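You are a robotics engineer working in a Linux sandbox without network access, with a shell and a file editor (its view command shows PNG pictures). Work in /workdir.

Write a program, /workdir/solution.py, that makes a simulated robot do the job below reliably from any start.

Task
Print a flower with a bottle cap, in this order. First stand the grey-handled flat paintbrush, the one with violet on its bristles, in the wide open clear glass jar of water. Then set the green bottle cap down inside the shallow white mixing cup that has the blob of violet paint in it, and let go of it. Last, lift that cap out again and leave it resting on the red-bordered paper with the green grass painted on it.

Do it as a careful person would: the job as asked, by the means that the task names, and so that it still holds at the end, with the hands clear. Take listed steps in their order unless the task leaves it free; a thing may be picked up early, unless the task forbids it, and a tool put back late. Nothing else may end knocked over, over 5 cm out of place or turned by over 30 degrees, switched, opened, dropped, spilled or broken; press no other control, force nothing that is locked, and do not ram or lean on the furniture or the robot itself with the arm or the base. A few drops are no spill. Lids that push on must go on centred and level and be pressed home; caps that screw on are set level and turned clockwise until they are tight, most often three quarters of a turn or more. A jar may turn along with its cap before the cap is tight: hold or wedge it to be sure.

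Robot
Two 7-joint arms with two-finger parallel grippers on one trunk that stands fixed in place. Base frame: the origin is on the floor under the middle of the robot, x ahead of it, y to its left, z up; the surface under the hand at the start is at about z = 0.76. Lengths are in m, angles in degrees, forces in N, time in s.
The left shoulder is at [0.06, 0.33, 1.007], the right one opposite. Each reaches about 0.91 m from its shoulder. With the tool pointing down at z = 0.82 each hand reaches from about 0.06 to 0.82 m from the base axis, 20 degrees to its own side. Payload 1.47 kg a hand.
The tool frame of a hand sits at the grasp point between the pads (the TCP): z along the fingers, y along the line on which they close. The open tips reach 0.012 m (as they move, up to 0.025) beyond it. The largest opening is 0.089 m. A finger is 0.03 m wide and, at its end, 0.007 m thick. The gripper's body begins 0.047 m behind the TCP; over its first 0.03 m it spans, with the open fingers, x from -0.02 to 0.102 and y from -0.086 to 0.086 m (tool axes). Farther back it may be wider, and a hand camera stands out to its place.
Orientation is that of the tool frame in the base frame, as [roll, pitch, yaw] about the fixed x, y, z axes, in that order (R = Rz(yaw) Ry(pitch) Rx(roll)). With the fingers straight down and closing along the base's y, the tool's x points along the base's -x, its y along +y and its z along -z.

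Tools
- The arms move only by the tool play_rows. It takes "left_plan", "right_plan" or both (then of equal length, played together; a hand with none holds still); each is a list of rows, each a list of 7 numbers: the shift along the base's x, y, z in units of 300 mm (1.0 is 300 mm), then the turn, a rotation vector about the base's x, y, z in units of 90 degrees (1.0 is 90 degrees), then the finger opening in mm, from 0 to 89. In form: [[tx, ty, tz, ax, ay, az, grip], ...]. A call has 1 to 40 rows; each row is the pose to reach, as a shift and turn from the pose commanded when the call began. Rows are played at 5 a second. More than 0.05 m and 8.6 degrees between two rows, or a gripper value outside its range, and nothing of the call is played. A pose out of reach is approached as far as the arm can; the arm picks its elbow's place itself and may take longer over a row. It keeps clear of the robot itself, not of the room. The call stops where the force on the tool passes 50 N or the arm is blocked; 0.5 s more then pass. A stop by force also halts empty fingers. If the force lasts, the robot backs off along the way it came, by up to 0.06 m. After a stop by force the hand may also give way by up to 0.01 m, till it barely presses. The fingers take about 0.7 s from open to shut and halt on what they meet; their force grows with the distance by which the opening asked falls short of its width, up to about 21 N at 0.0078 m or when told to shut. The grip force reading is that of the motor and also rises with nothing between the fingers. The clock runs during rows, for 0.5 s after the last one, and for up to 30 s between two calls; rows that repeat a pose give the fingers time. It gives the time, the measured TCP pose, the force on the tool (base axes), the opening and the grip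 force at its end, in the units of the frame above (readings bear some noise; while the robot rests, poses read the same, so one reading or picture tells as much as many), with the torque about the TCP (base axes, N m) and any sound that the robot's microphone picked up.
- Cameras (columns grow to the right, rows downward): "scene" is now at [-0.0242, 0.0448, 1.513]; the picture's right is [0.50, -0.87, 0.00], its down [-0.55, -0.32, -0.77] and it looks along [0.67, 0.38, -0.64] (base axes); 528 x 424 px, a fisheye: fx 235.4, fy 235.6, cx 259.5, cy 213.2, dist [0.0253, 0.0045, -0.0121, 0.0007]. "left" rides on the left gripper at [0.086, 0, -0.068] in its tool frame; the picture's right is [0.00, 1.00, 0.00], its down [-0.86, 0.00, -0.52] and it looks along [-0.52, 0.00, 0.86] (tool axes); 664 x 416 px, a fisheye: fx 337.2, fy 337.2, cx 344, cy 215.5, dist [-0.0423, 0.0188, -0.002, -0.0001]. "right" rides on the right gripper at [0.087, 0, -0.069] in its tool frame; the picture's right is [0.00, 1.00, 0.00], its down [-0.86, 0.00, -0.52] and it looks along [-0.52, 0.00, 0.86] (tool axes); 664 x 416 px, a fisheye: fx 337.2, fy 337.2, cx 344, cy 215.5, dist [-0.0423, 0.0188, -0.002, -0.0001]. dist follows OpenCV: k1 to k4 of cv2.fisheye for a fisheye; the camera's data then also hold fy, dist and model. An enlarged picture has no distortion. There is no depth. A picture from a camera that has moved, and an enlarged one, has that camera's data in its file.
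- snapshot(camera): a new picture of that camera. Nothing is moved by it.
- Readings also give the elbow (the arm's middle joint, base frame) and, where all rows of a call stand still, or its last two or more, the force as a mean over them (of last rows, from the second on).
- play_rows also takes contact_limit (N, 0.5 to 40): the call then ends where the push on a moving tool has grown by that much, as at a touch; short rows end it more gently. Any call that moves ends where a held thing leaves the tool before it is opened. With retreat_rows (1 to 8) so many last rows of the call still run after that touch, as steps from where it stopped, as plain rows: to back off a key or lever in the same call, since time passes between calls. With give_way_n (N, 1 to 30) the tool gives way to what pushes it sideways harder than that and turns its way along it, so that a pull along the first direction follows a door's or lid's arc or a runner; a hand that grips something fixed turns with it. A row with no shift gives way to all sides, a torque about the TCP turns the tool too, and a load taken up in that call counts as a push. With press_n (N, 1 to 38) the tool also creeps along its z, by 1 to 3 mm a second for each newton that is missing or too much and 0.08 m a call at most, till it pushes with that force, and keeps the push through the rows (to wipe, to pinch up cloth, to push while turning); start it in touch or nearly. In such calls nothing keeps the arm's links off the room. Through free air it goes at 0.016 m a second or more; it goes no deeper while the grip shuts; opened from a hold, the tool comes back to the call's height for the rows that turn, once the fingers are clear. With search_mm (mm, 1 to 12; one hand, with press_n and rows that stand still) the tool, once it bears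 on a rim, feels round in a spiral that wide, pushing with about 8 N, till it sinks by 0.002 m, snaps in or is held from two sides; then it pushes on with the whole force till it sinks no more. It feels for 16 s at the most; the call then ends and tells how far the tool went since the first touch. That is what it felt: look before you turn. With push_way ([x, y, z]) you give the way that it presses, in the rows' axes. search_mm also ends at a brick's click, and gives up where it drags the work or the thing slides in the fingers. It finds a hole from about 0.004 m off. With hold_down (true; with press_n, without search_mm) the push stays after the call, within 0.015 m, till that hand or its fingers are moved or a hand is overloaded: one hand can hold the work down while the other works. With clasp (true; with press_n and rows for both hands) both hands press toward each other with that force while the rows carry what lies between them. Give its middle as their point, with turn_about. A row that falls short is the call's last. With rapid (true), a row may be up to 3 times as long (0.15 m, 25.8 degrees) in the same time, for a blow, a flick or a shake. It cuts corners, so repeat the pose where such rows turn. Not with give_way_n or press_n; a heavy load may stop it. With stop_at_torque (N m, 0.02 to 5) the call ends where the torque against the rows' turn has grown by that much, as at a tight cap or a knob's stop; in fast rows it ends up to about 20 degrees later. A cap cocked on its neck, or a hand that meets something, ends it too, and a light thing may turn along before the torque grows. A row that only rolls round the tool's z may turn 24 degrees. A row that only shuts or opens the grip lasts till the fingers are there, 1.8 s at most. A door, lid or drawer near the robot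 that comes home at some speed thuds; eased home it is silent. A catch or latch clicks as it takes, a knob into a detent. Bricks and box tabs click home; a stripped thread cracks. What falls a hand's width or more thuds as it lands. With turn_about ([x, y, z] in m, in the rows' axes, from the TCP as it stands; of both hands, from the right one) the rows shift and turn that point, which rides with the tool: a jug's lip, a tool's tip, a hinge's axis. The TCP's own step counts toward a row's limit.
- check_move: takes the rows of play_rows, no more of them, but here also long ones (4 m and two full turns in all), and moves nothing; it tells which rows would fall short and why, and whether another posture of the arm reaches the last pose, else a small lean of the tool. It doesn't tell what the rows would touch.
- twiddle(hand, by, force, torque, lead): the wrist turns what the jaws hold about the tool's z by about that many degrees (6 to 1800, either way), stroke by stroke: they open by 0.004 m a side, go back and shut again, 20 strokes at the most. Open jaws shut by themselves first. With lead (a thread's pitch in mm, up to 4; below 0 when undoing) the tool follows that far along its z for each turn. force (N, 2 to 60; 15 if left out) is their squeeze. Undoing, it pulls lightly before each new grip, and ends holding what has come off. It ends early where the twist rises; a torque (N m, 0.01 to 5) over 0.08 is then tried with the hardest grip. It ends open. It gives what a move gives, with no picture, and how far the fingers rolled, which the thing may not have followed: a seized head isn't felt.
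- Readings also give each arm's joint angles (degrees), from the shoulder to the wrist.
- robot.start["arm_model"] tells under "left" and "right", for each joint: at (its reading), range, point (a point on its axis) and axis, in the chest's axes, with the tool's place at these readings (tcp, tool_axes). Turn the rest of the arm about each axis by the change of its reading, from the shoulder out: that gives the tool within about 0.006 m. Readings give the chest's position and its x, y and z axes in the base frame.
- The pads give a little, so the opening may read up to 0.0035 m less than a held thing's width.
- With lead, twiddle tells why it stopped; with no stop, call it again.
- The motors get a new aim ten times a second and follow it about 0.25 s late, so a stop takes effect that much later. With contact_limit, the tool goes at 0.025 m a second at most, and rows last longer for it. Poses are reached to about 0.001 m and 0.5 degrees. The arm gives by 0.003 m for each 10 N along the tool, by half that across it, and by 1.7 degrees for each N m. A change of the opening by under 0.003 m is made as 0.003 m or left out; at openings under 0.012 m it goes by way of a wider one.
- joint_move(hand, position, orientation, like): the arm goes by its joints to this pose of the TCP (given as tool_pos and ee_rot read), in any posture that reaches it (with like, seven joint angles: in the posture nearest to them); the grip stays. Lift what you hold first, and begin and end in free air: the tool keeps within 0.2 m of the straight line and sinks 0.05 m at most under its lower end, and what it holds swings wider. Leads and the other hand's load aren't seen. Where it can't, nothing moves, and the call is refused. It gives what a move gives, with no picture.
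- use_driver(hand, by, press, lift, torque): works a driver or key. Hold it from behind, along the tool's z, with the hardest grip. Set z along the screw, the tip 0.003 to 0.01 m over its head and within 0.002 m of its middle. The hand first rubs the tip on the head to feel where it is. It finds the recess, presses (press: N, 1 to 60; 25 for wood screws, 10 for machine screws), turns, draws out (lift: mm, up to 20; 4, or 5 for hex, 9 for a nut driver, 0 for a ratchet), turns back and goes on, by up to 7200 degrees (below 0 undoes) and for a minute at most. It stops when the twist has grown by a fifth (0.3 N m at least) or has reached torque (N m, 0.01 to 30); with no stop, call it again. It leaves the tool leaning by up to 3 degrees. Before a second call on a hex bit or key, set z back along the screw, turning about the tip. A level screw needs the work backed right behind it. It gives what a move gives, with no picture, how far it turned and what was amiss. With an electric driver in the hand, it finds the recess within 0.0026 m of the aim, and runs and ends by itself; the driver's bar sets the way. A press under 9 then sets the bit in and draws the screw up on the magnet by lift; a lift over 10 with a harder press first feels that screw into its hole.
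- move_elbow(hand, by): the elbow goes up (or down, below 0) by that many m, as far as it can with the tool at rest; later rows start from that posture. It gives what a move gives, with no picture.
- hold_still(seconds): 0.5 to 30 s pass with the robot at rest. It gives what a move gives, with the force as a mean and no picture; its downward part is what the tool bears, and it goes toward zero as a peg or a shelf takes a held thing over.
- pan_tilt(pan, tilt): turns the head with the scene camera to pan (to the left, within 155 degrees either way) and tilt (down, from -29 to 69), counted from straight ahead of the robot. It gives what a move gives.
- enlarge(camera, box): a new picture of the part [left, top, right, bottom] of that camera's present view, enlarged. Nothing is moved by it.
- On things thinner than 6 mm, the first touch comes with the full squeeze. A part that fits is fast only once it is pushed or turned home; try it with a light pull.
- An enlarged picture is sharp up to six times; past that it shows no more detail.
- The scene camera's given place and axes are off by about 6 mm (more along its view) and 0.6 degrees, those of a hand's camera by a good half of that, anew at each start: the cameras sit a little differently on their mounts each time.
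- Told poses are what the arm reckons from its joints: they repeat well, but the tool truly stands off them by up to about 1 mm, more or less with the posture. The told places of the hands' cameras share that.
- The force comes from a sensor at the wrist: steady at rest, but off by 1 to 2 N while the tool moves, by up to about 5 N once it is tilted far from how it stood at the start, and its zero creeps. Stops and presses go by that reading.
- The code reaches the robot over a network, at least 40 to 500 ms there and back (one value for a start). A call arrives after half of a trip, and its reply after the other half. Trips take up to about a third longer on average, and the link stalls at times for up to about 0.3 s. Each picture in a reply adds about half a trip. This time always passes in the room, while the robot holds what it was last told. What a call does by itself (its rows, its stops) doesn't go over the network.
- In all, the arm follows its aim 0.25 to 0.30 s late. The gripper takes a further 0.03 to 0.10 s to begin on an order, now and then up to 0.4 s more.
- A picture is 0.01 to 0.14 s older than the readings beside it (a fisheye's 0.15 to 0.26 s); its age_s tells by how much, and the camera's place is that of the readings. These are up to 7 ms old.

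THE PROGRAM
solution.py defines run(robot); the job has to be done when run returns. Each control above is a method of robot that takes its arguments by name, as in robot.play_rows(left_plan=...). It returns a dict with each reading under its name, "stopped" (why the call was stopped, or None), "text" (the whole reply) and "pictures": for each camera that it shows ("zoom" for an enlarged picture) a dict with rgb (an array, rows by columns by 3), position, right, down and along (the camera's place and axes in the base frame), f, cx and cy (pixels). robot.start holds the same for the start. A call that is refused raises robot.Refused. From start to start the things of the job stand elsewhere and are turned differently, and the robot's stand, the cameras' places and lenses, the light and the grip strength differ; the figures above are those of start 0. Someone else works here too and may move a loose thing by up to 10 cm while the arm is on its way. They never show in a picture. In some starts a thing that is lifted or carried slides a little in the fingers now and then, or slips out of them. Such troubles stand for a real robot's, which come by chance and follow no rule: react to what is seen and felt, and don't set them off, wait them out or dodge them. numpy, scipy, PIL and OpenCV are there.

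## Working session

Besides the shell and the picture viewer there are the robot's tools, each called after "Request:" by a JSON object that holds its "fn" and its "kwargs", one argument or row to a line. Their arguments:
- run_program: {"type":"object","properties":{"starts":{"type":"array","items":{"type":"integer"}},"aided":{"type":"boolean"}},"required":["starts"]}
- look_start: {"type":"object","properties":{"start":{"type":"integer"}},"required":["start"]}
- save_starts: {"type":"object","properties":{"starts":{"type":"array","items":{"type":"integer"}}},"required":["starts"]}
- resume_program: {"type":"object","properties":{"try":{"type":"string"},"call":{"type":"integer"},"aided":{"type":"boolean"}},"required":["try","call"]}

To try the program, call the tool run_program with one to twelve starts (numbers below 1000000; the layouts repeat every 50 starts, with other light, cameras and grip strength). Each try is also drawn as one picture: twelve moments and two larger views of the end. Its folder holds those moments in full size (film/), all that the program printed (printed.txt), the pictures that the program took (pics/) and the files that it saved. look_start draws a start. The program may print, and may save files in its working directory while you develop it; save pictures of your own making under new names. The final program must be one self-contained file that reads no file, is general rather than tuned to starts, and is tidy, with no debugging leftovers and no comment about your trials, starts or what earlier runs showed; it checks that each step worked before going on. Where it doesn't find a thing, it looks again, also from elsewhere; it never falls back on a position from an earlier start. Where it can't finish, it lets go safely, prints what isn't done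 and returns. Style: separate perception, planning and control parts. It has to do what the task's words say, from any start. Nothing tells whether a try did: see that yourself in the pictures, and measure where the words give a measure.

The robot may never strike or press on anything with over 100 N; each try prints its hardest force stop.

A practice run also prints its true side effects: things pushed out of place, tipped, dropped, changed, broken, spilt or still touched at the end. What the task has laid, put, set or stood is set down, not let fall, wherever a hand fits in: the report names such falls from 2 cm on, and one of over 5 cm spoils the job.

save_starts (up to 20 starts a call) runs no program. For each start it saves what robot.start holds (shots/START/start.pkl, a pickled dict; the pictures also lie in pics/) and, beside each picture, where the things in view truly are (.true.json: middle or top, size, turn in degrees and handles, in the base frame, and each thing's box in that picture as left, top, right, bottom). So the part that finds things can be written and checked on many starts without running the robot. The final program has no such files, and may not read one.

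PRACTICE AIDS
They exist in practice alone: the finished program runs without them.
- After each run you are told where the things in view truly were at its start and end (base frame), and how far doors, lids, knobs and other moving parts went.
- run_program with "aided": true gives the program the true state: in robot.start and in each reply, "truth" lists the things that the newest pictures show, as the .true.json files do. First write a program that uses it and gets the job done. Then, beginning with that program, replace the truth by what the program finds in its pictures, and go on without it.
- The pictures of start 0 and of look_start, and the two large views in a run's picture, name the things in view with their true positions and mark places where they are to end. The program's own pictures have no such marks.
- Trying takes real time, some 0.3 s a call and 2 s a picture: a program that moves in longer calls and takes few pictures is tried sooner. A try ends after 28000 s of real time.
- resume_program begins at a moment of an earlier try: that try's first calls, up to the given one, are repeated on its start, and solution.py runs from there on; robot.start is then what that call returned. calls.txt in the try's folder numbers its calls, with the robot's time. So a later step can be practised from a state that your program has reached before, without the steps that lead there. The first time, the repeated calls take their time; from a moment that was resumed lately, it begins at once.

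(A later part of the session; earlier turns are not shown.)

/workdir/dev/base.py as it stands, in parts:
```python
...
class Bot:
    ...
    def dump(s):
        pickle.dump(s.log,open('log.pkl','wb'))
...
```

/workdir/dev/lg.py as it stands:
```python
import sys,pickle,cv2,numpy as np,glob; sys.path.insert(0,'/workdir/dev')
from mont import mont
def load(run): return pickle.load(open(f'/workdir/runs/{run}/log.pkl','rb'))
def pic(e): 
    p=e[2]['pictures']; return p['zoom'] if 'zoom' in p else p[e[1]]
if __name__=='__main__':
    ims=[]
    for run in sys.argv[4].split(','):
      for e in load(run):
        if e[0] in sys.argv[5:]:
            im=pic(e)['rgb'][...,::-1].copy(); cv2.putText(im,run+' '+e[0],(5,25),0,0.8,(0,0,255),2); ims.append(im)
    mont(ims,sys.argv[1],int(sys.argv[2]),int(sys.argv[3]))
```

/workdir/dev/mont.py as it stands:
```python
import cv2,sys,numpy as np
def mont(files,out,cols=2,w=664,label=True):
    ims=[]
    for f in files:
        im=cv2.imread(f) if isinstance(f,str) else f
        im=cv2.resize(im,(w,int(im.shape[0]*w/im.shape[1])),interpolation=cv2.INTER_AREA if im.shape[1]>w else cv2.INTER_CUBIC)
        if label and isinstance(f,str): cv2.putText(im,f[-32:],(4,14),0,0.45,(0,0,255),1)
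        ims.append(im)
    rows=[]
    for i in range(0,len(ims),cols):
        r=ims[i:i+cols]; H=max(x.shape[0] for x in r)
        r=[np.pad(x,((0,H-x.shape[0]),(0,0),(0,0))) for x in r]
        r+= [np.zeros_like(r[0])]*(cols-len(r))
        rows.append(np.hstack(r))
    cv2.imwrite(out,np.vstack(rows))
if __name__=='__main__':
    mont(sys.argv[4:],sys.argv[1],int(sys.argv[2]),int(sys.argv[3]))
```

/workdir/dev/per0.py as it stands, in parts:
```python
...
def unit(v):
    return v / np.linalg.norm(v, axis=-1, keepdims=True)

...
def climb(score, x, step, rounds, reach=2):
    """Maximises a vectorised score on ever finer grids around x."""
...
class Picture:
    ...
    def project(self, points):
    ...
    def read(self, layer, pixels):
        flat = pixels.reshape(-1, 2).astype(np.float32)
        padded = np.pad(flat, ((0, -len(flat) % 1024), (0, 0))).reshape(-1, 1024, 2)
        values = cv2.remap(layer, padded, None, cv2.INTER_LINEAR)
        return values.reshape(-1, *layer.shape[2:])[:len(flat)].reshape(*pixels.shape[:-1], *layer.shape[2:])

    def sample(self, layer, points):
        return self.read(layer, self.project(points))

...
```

View /workdir/view/a.png

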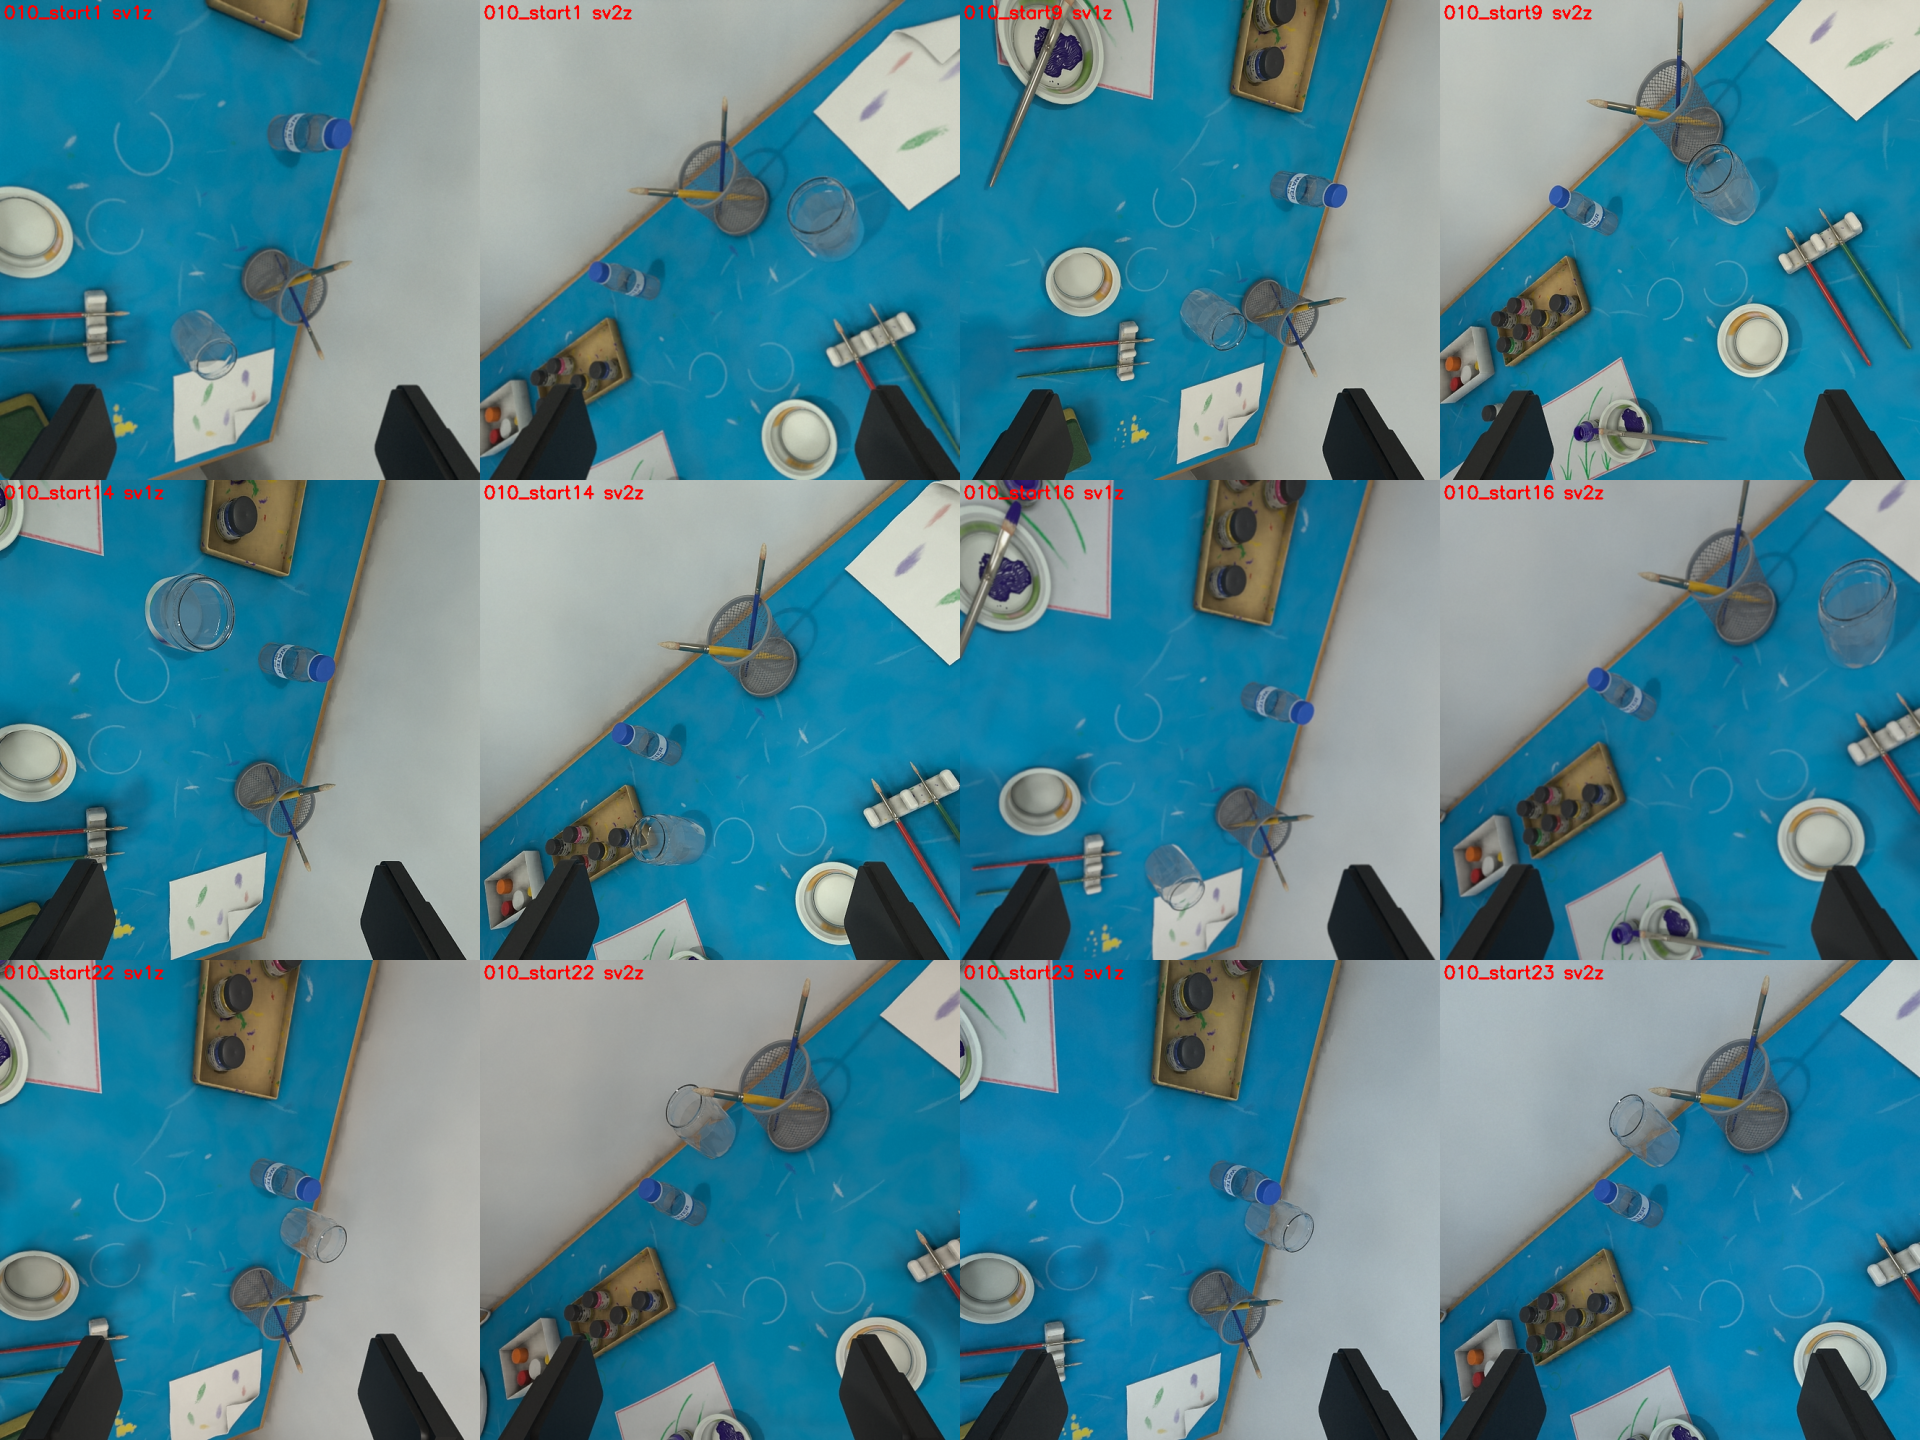

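View /workdir/view/b.png

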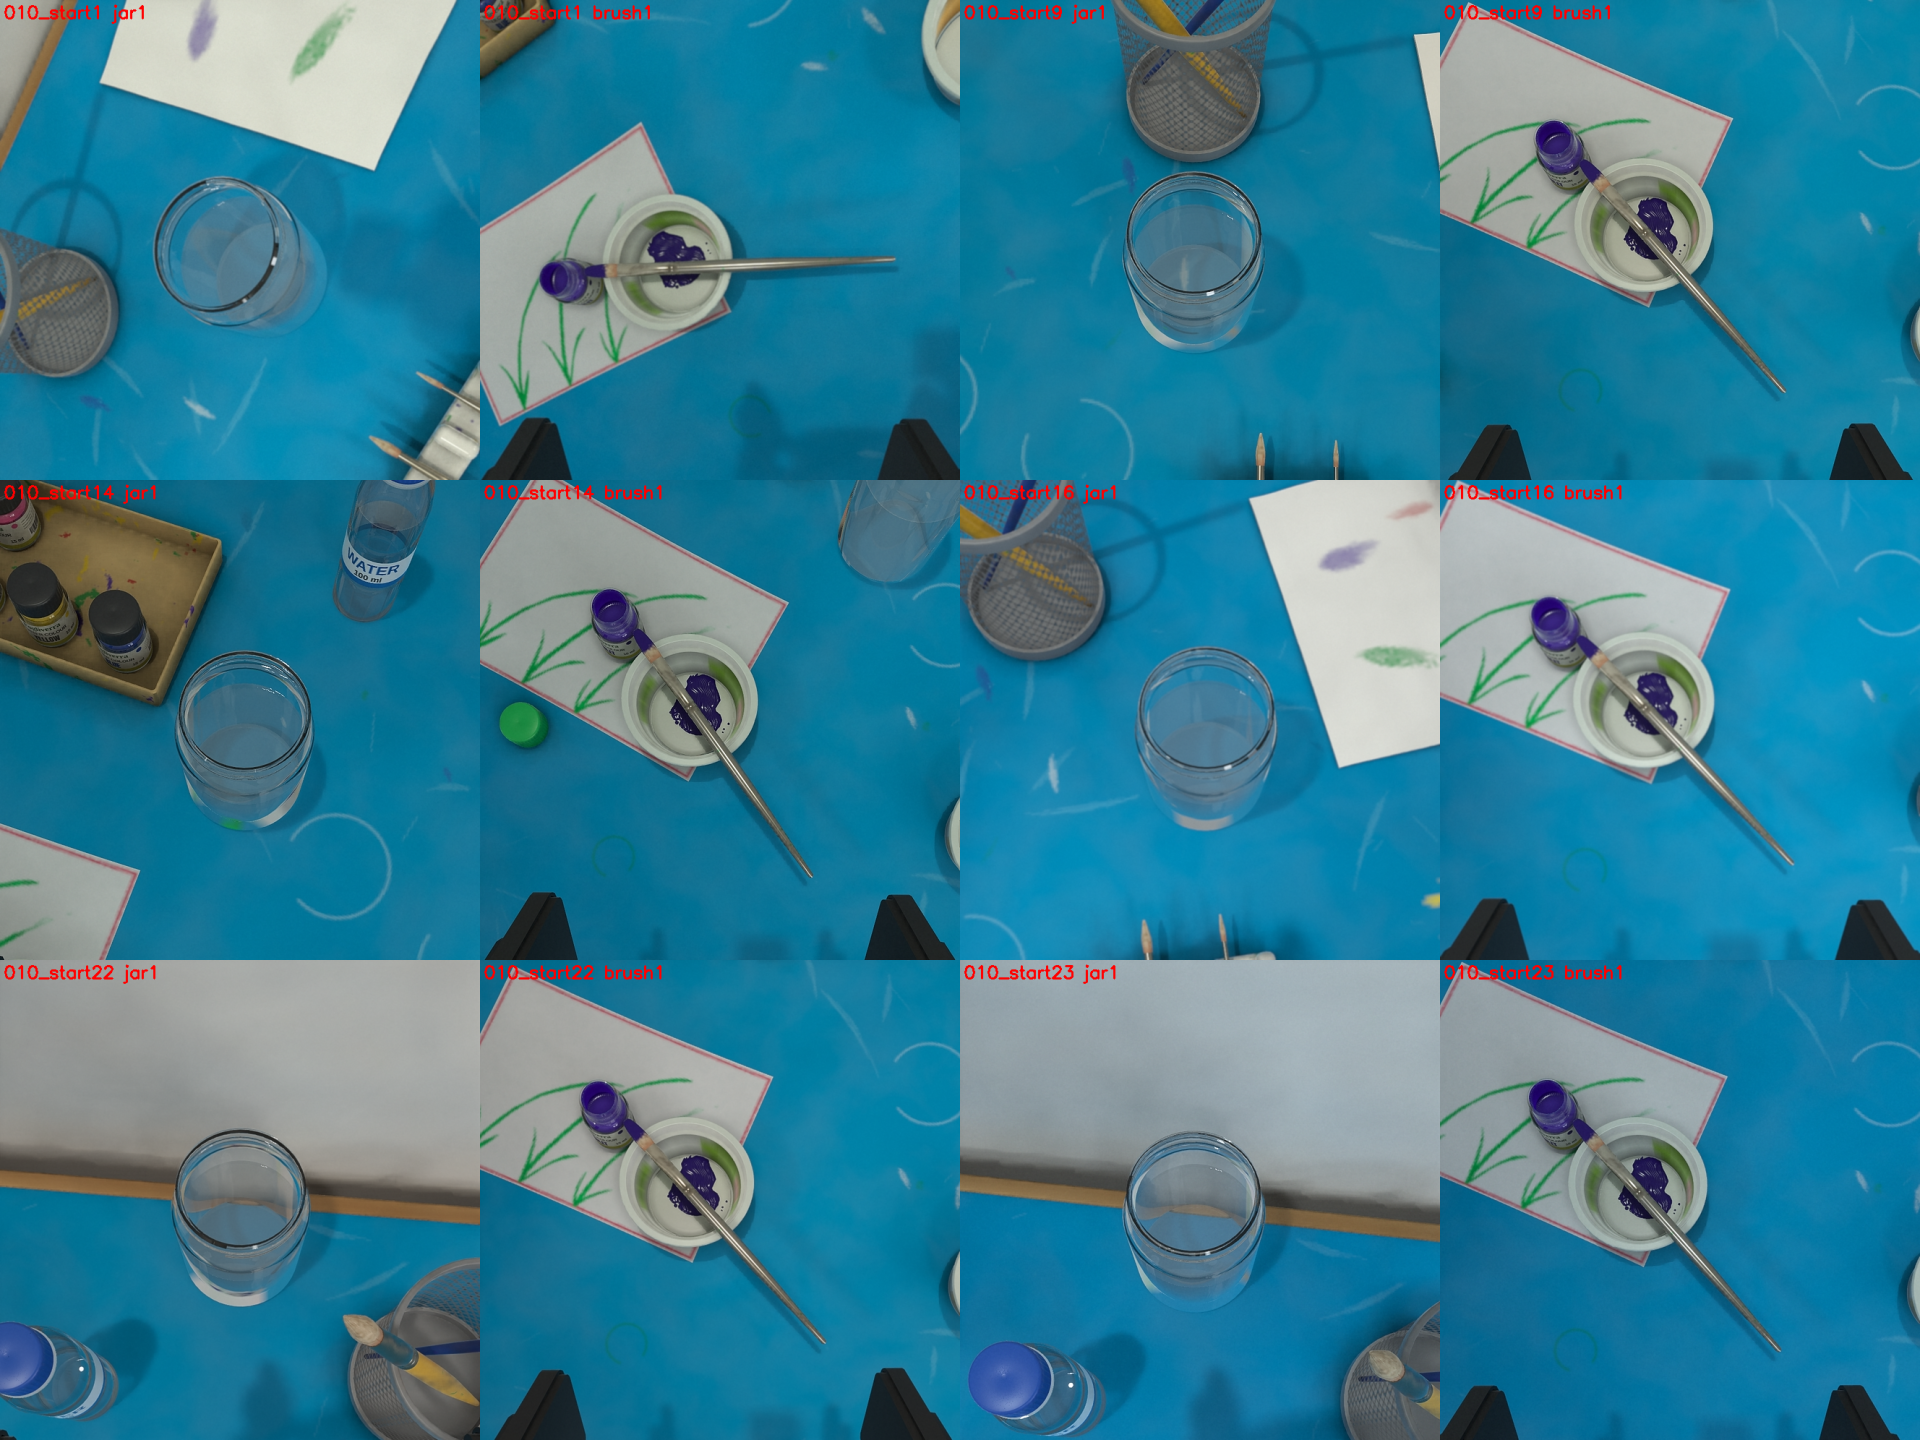

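```bash
cd /workdir; python3 dev/lg.py view/a.png 4 480 010_start1,010_start9,010_start23 obs0 obs1 obs3 obs4; python3 dev/lg.py view/b.png 4 480 010_start1,010_start9,010_start23 brush2 brush3 held hover
```

```text
(no output)
```

View /workdir/view/a.png

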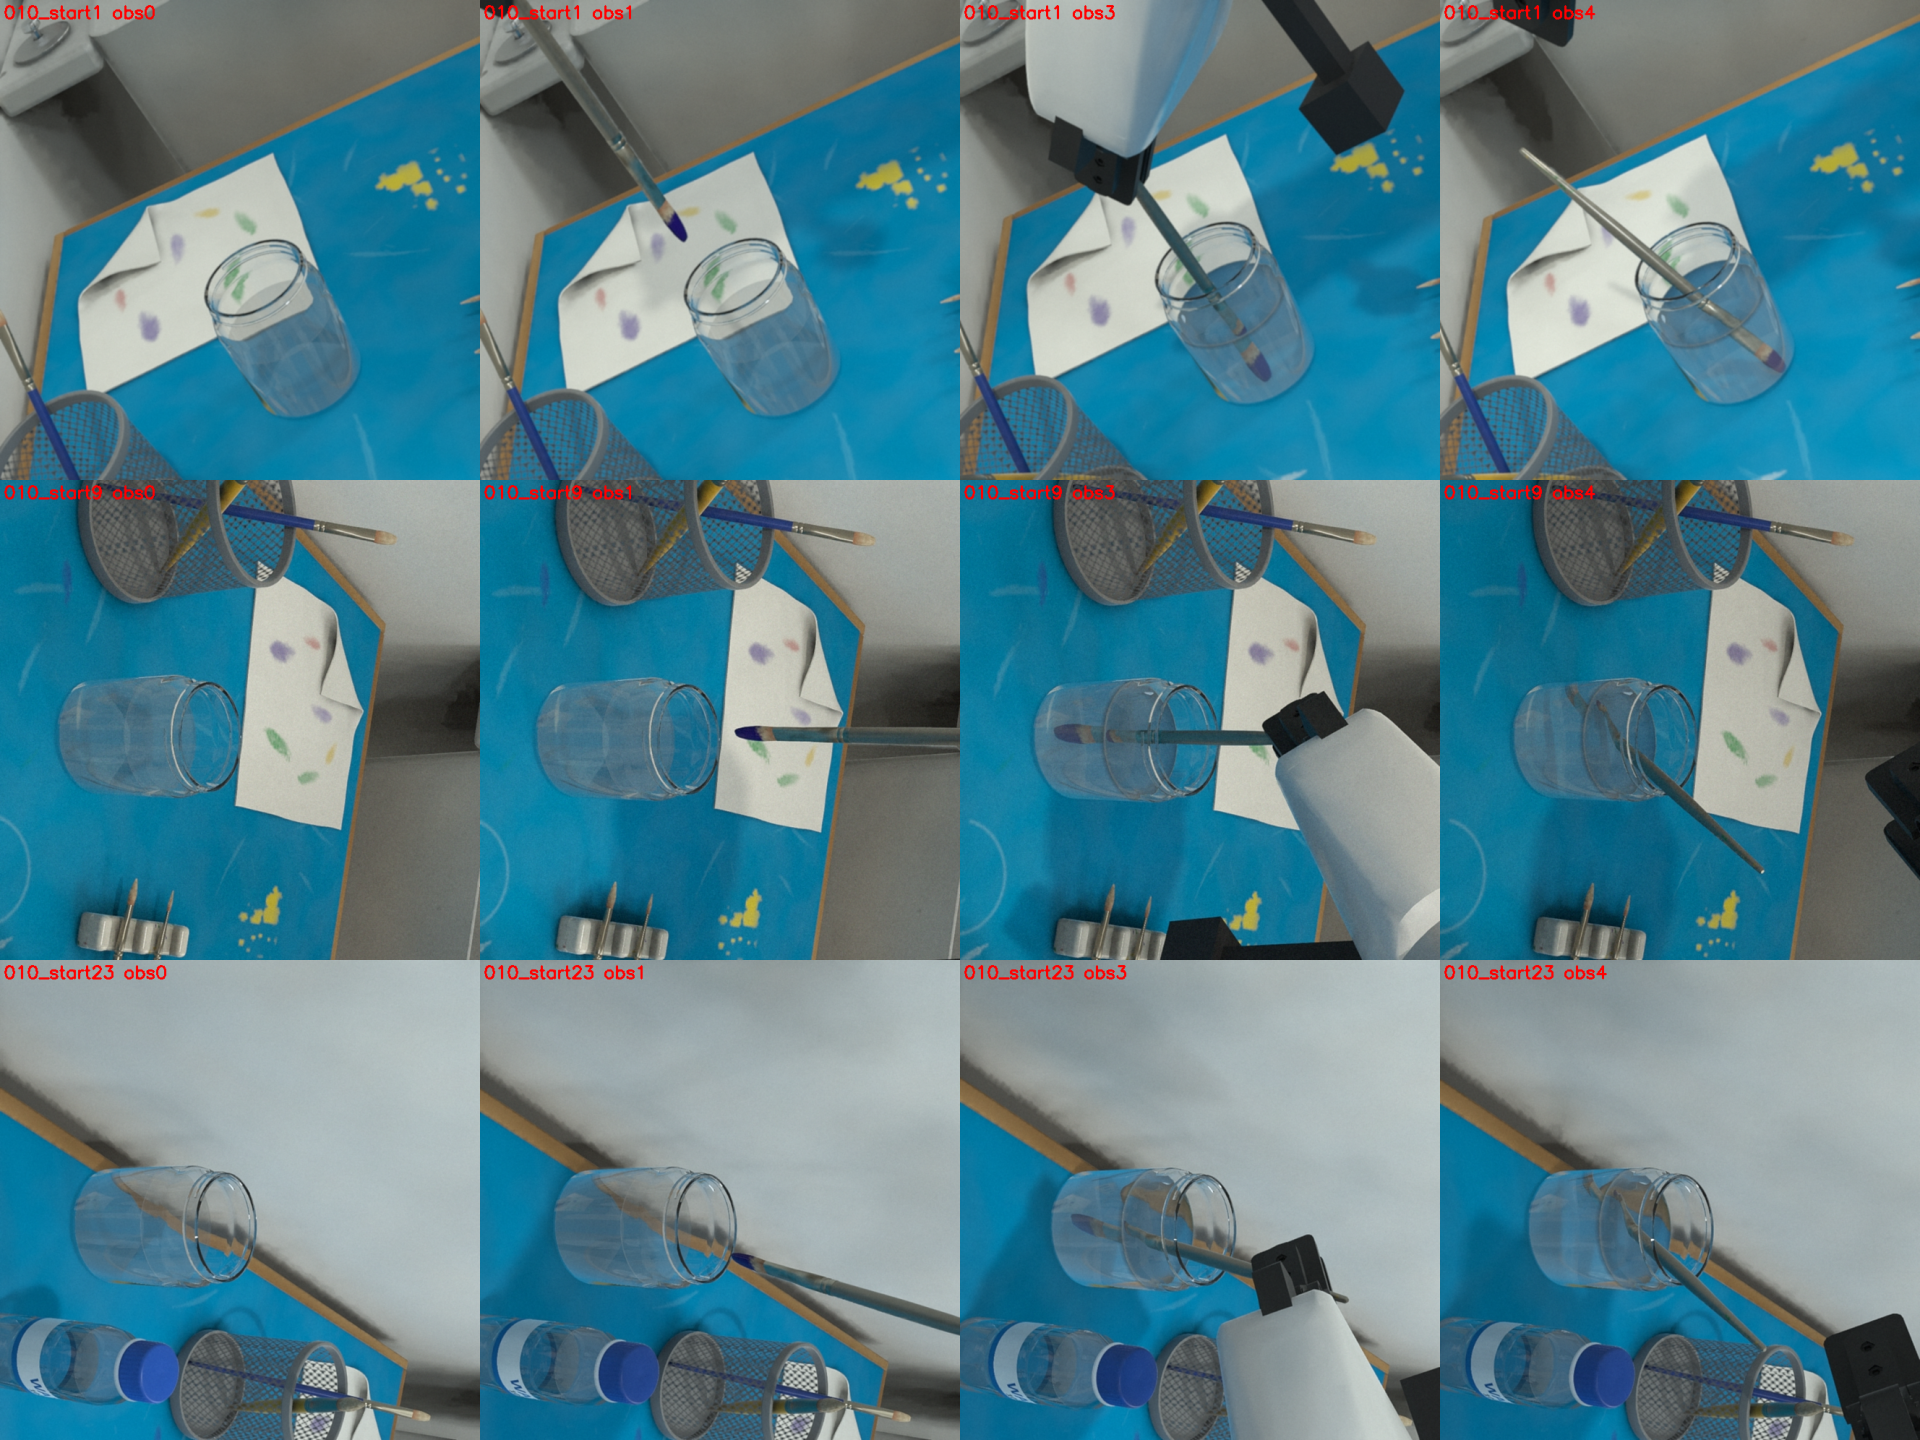

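View /workdir/view/b.png

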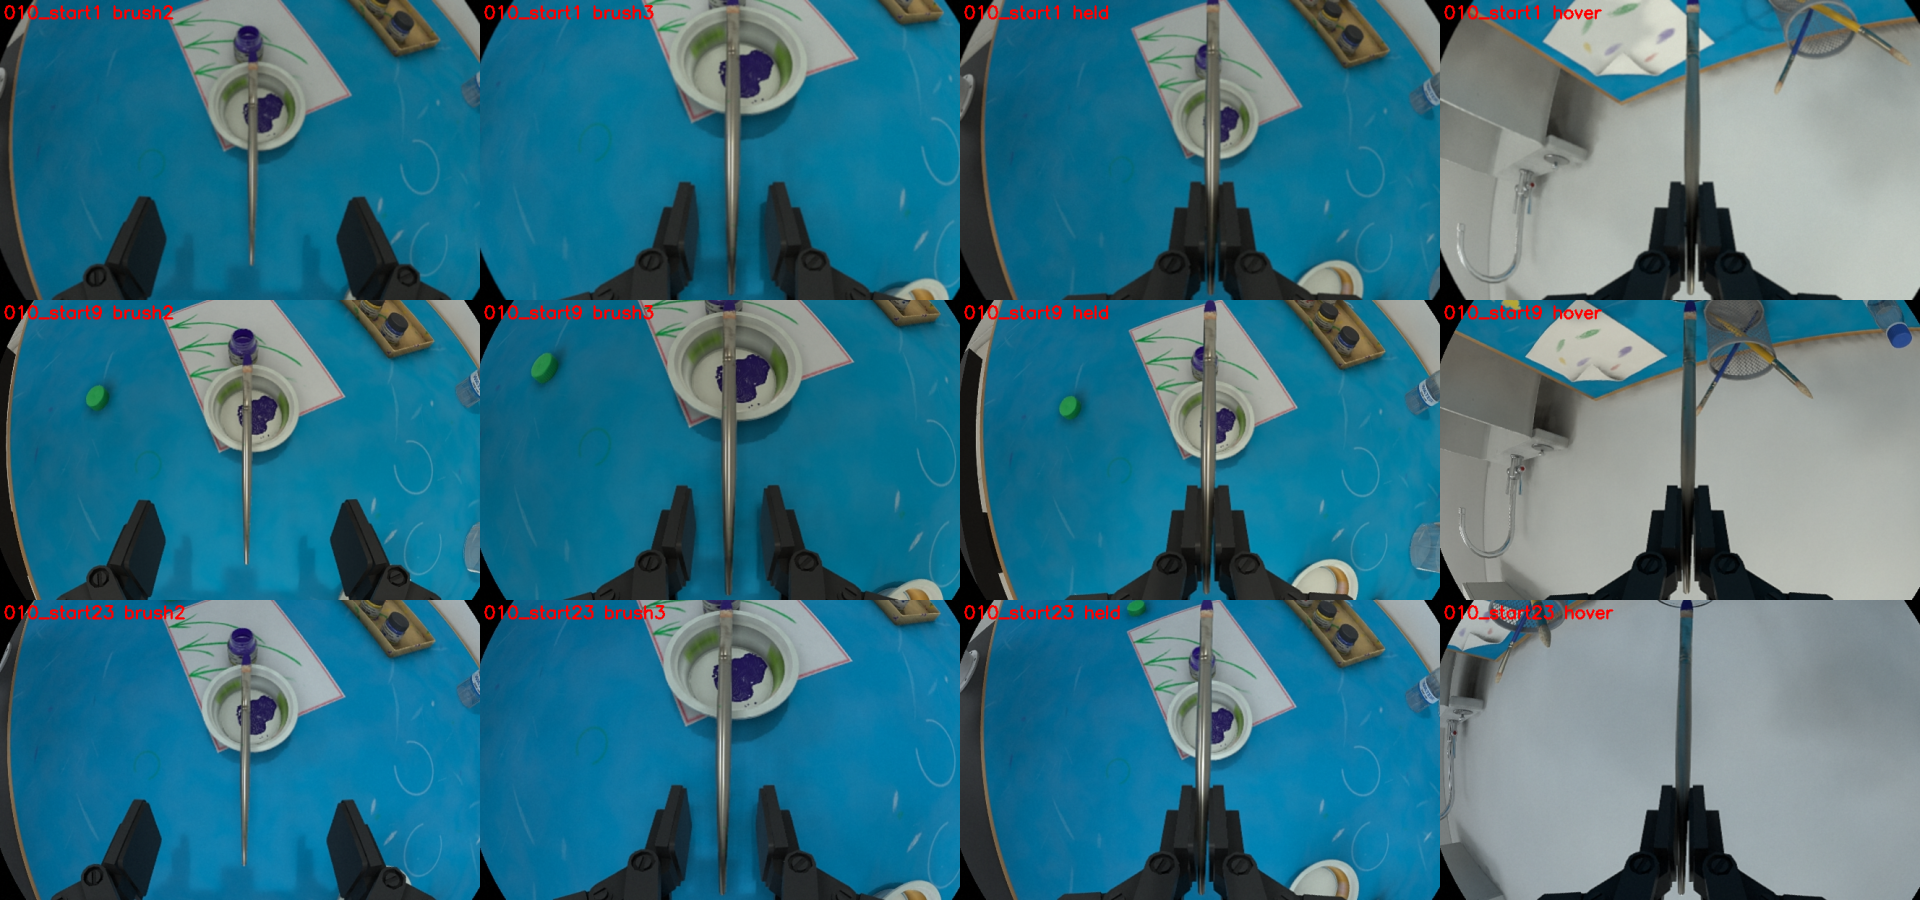

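```bash
cd /workdir; cat > dev/per1.py <<'EOF'
def tool_pose(readings, side):
    return (np.array(readings[side + "_tool_pos"]),
            Rot.from_euler("xyz", readings[side + "_ee_rot"], degrees=True).as_matrix())

FINGER_EDGES = [((0.010, 0, 0.0121), (-0.010, 0, 0.0121), (0, 0, 1)),
                ((-0.0144, 0, 0.007), (-0.0144, 0, -0.010), (-1, 0, 0)),
                ((0.015, 0.003, 0.0119), (0.015, 0.006, 0.0119), (0, 0, 1)),
                ((0.015, 0.0073, 0.010), (0.015, 0.0073, 0.003), (0, 1, 0))]

def camera_shift(picture, tcp, tool, opening):
    """How far a hand camera sits off its told place (tool axes), from the outline of the open fingers."""
    points, along, outward = [], [], []
    for mirror in ([1, 1, 1], [1, -1, 1]):
        for a, b, normal in FINGER_EDGES:
            points += list((np.linspace(a, b, 8) + [0, opening / 2, 0]) * mirror)
            along += [np.subtract(b, a) * mirror] * 8
            outward += [np.multiply(normal, mirror)] * 8
    points = tcp + np.array(points) @ tool.T
    pixels = picture.project(points)
    normals = unit(picture.project(points + 0.01 * np.array(along) @ tool.T) - pixels)[:, ::-1] * [1, -1]
    out = picture.project(points + 1e-4 * np.array(outward) @ tool.T) - pixels
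    normals *= np.sign((out * normals).sum(1, keepdims=True))
    shift = np.zeros(3)
    for sigma, step, rounds in ((3, 0.002, 3), (1, 0.0006, 5)):
        light = cv2.GaussianBlur(np.clip(picture.rgb.max(2), 50, 110), (0, 0), sigma)

        def contrast(shifts):
            at = picture.project(points - (shifts @ tool.T)[:, None])
            return (picture.read(light, at + sigma * normals) - picture.read(light, at - sigma * normals)).mean(1)

        shift, score = climb(contrast, shift, [step] * 3, rounds, reach=3)
    return shift if score > 20 else np.zeros(3)
EOF
cat > dev/h.py <<'EOF'
import sys,os,pickle,glob,time; sys.path.insert(0,'/workdir/dev')
from per0 import *
exec(open('/workdir/dev/per1.py').read())
import lg
from mont import mont
np.set_printoptions(suppress=True,linewidth=180,precision=4)
RUNS=['009_start0']+[f'010_start{k}' for k in (1,2,3,4,5,6,7,9,14,16,22,23)]
class Run:
    def __init__(s,name):
        s.name=name; s.L=lg.load(name); d=s.L[0][2]; s.start=d
        f=f'/workdir/runs/{name}/shift.pkl'
        if os.path.exists(f): s.shift=pickle.load(open(f,'rb'))
        else:
            s.shift={h:camera_shift(Picture(d['pictures'][h]),*tool_pose(d,h),d[h+'_opening']) for h in ('left','right')}; pickle.dump(s.shift,open(f,'wb'))
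    def get(s,tag,cal=True):
        for e in s.L:
            if e[0]==tag:
                p,R=tool_pose(e[3],e[1]); P=Picture(lg.pic(e),R@s.shift[e[1]]*cal); P.T=e[4]; P.tcp=p; P.tool=R; P.rd=e[3]; P.th=e[2].get('truth'); return P
    def c(s,P,n): return np.array(P.T[n]['centre'])
def top(P,c,z,half,res,layer=None):
    a=np.arange(-half,half,res); X,Y=np.meshgrid(c[0]+a,c[1]+a,indexing='ij')
    return P.sample(P.rgb if layer is None else layer,np.stack([X,Y,np.full_like(X,z)],-1))
def bgr(x): return np.ascontiguousarray(np.clip(x,0,255).astype(np.uint8)[...,::-1])
EOF
cat > dev/t3.py <<'EOF'
from h import *
ims=[]
for n in RUNS[::3]:
    r=Run(n)
    for tag in ('sv1','sv1z','sv2z','jar1','obs0','obs4'):
        P=r.get(tag)
        if P is None: ims.append(np.zeros((320,320,3),np.uint8)); continue
        c=r.c(P,'water jar'); im=bgr(top(P,c,0.847,0.04,0.00025))
        for a in range(0,360,30): cv2.circle(im,(int(160+114*np.cos(np.radians(a))),int(160+114*np.sin(np.radians(a)))),1,(0,0,255),-1)
        ims.append(im)
mont(ims,'/workdir/view/a.png',6,320)
EOF
cd dev; python3 t3.py
```

```text
(no output)
```

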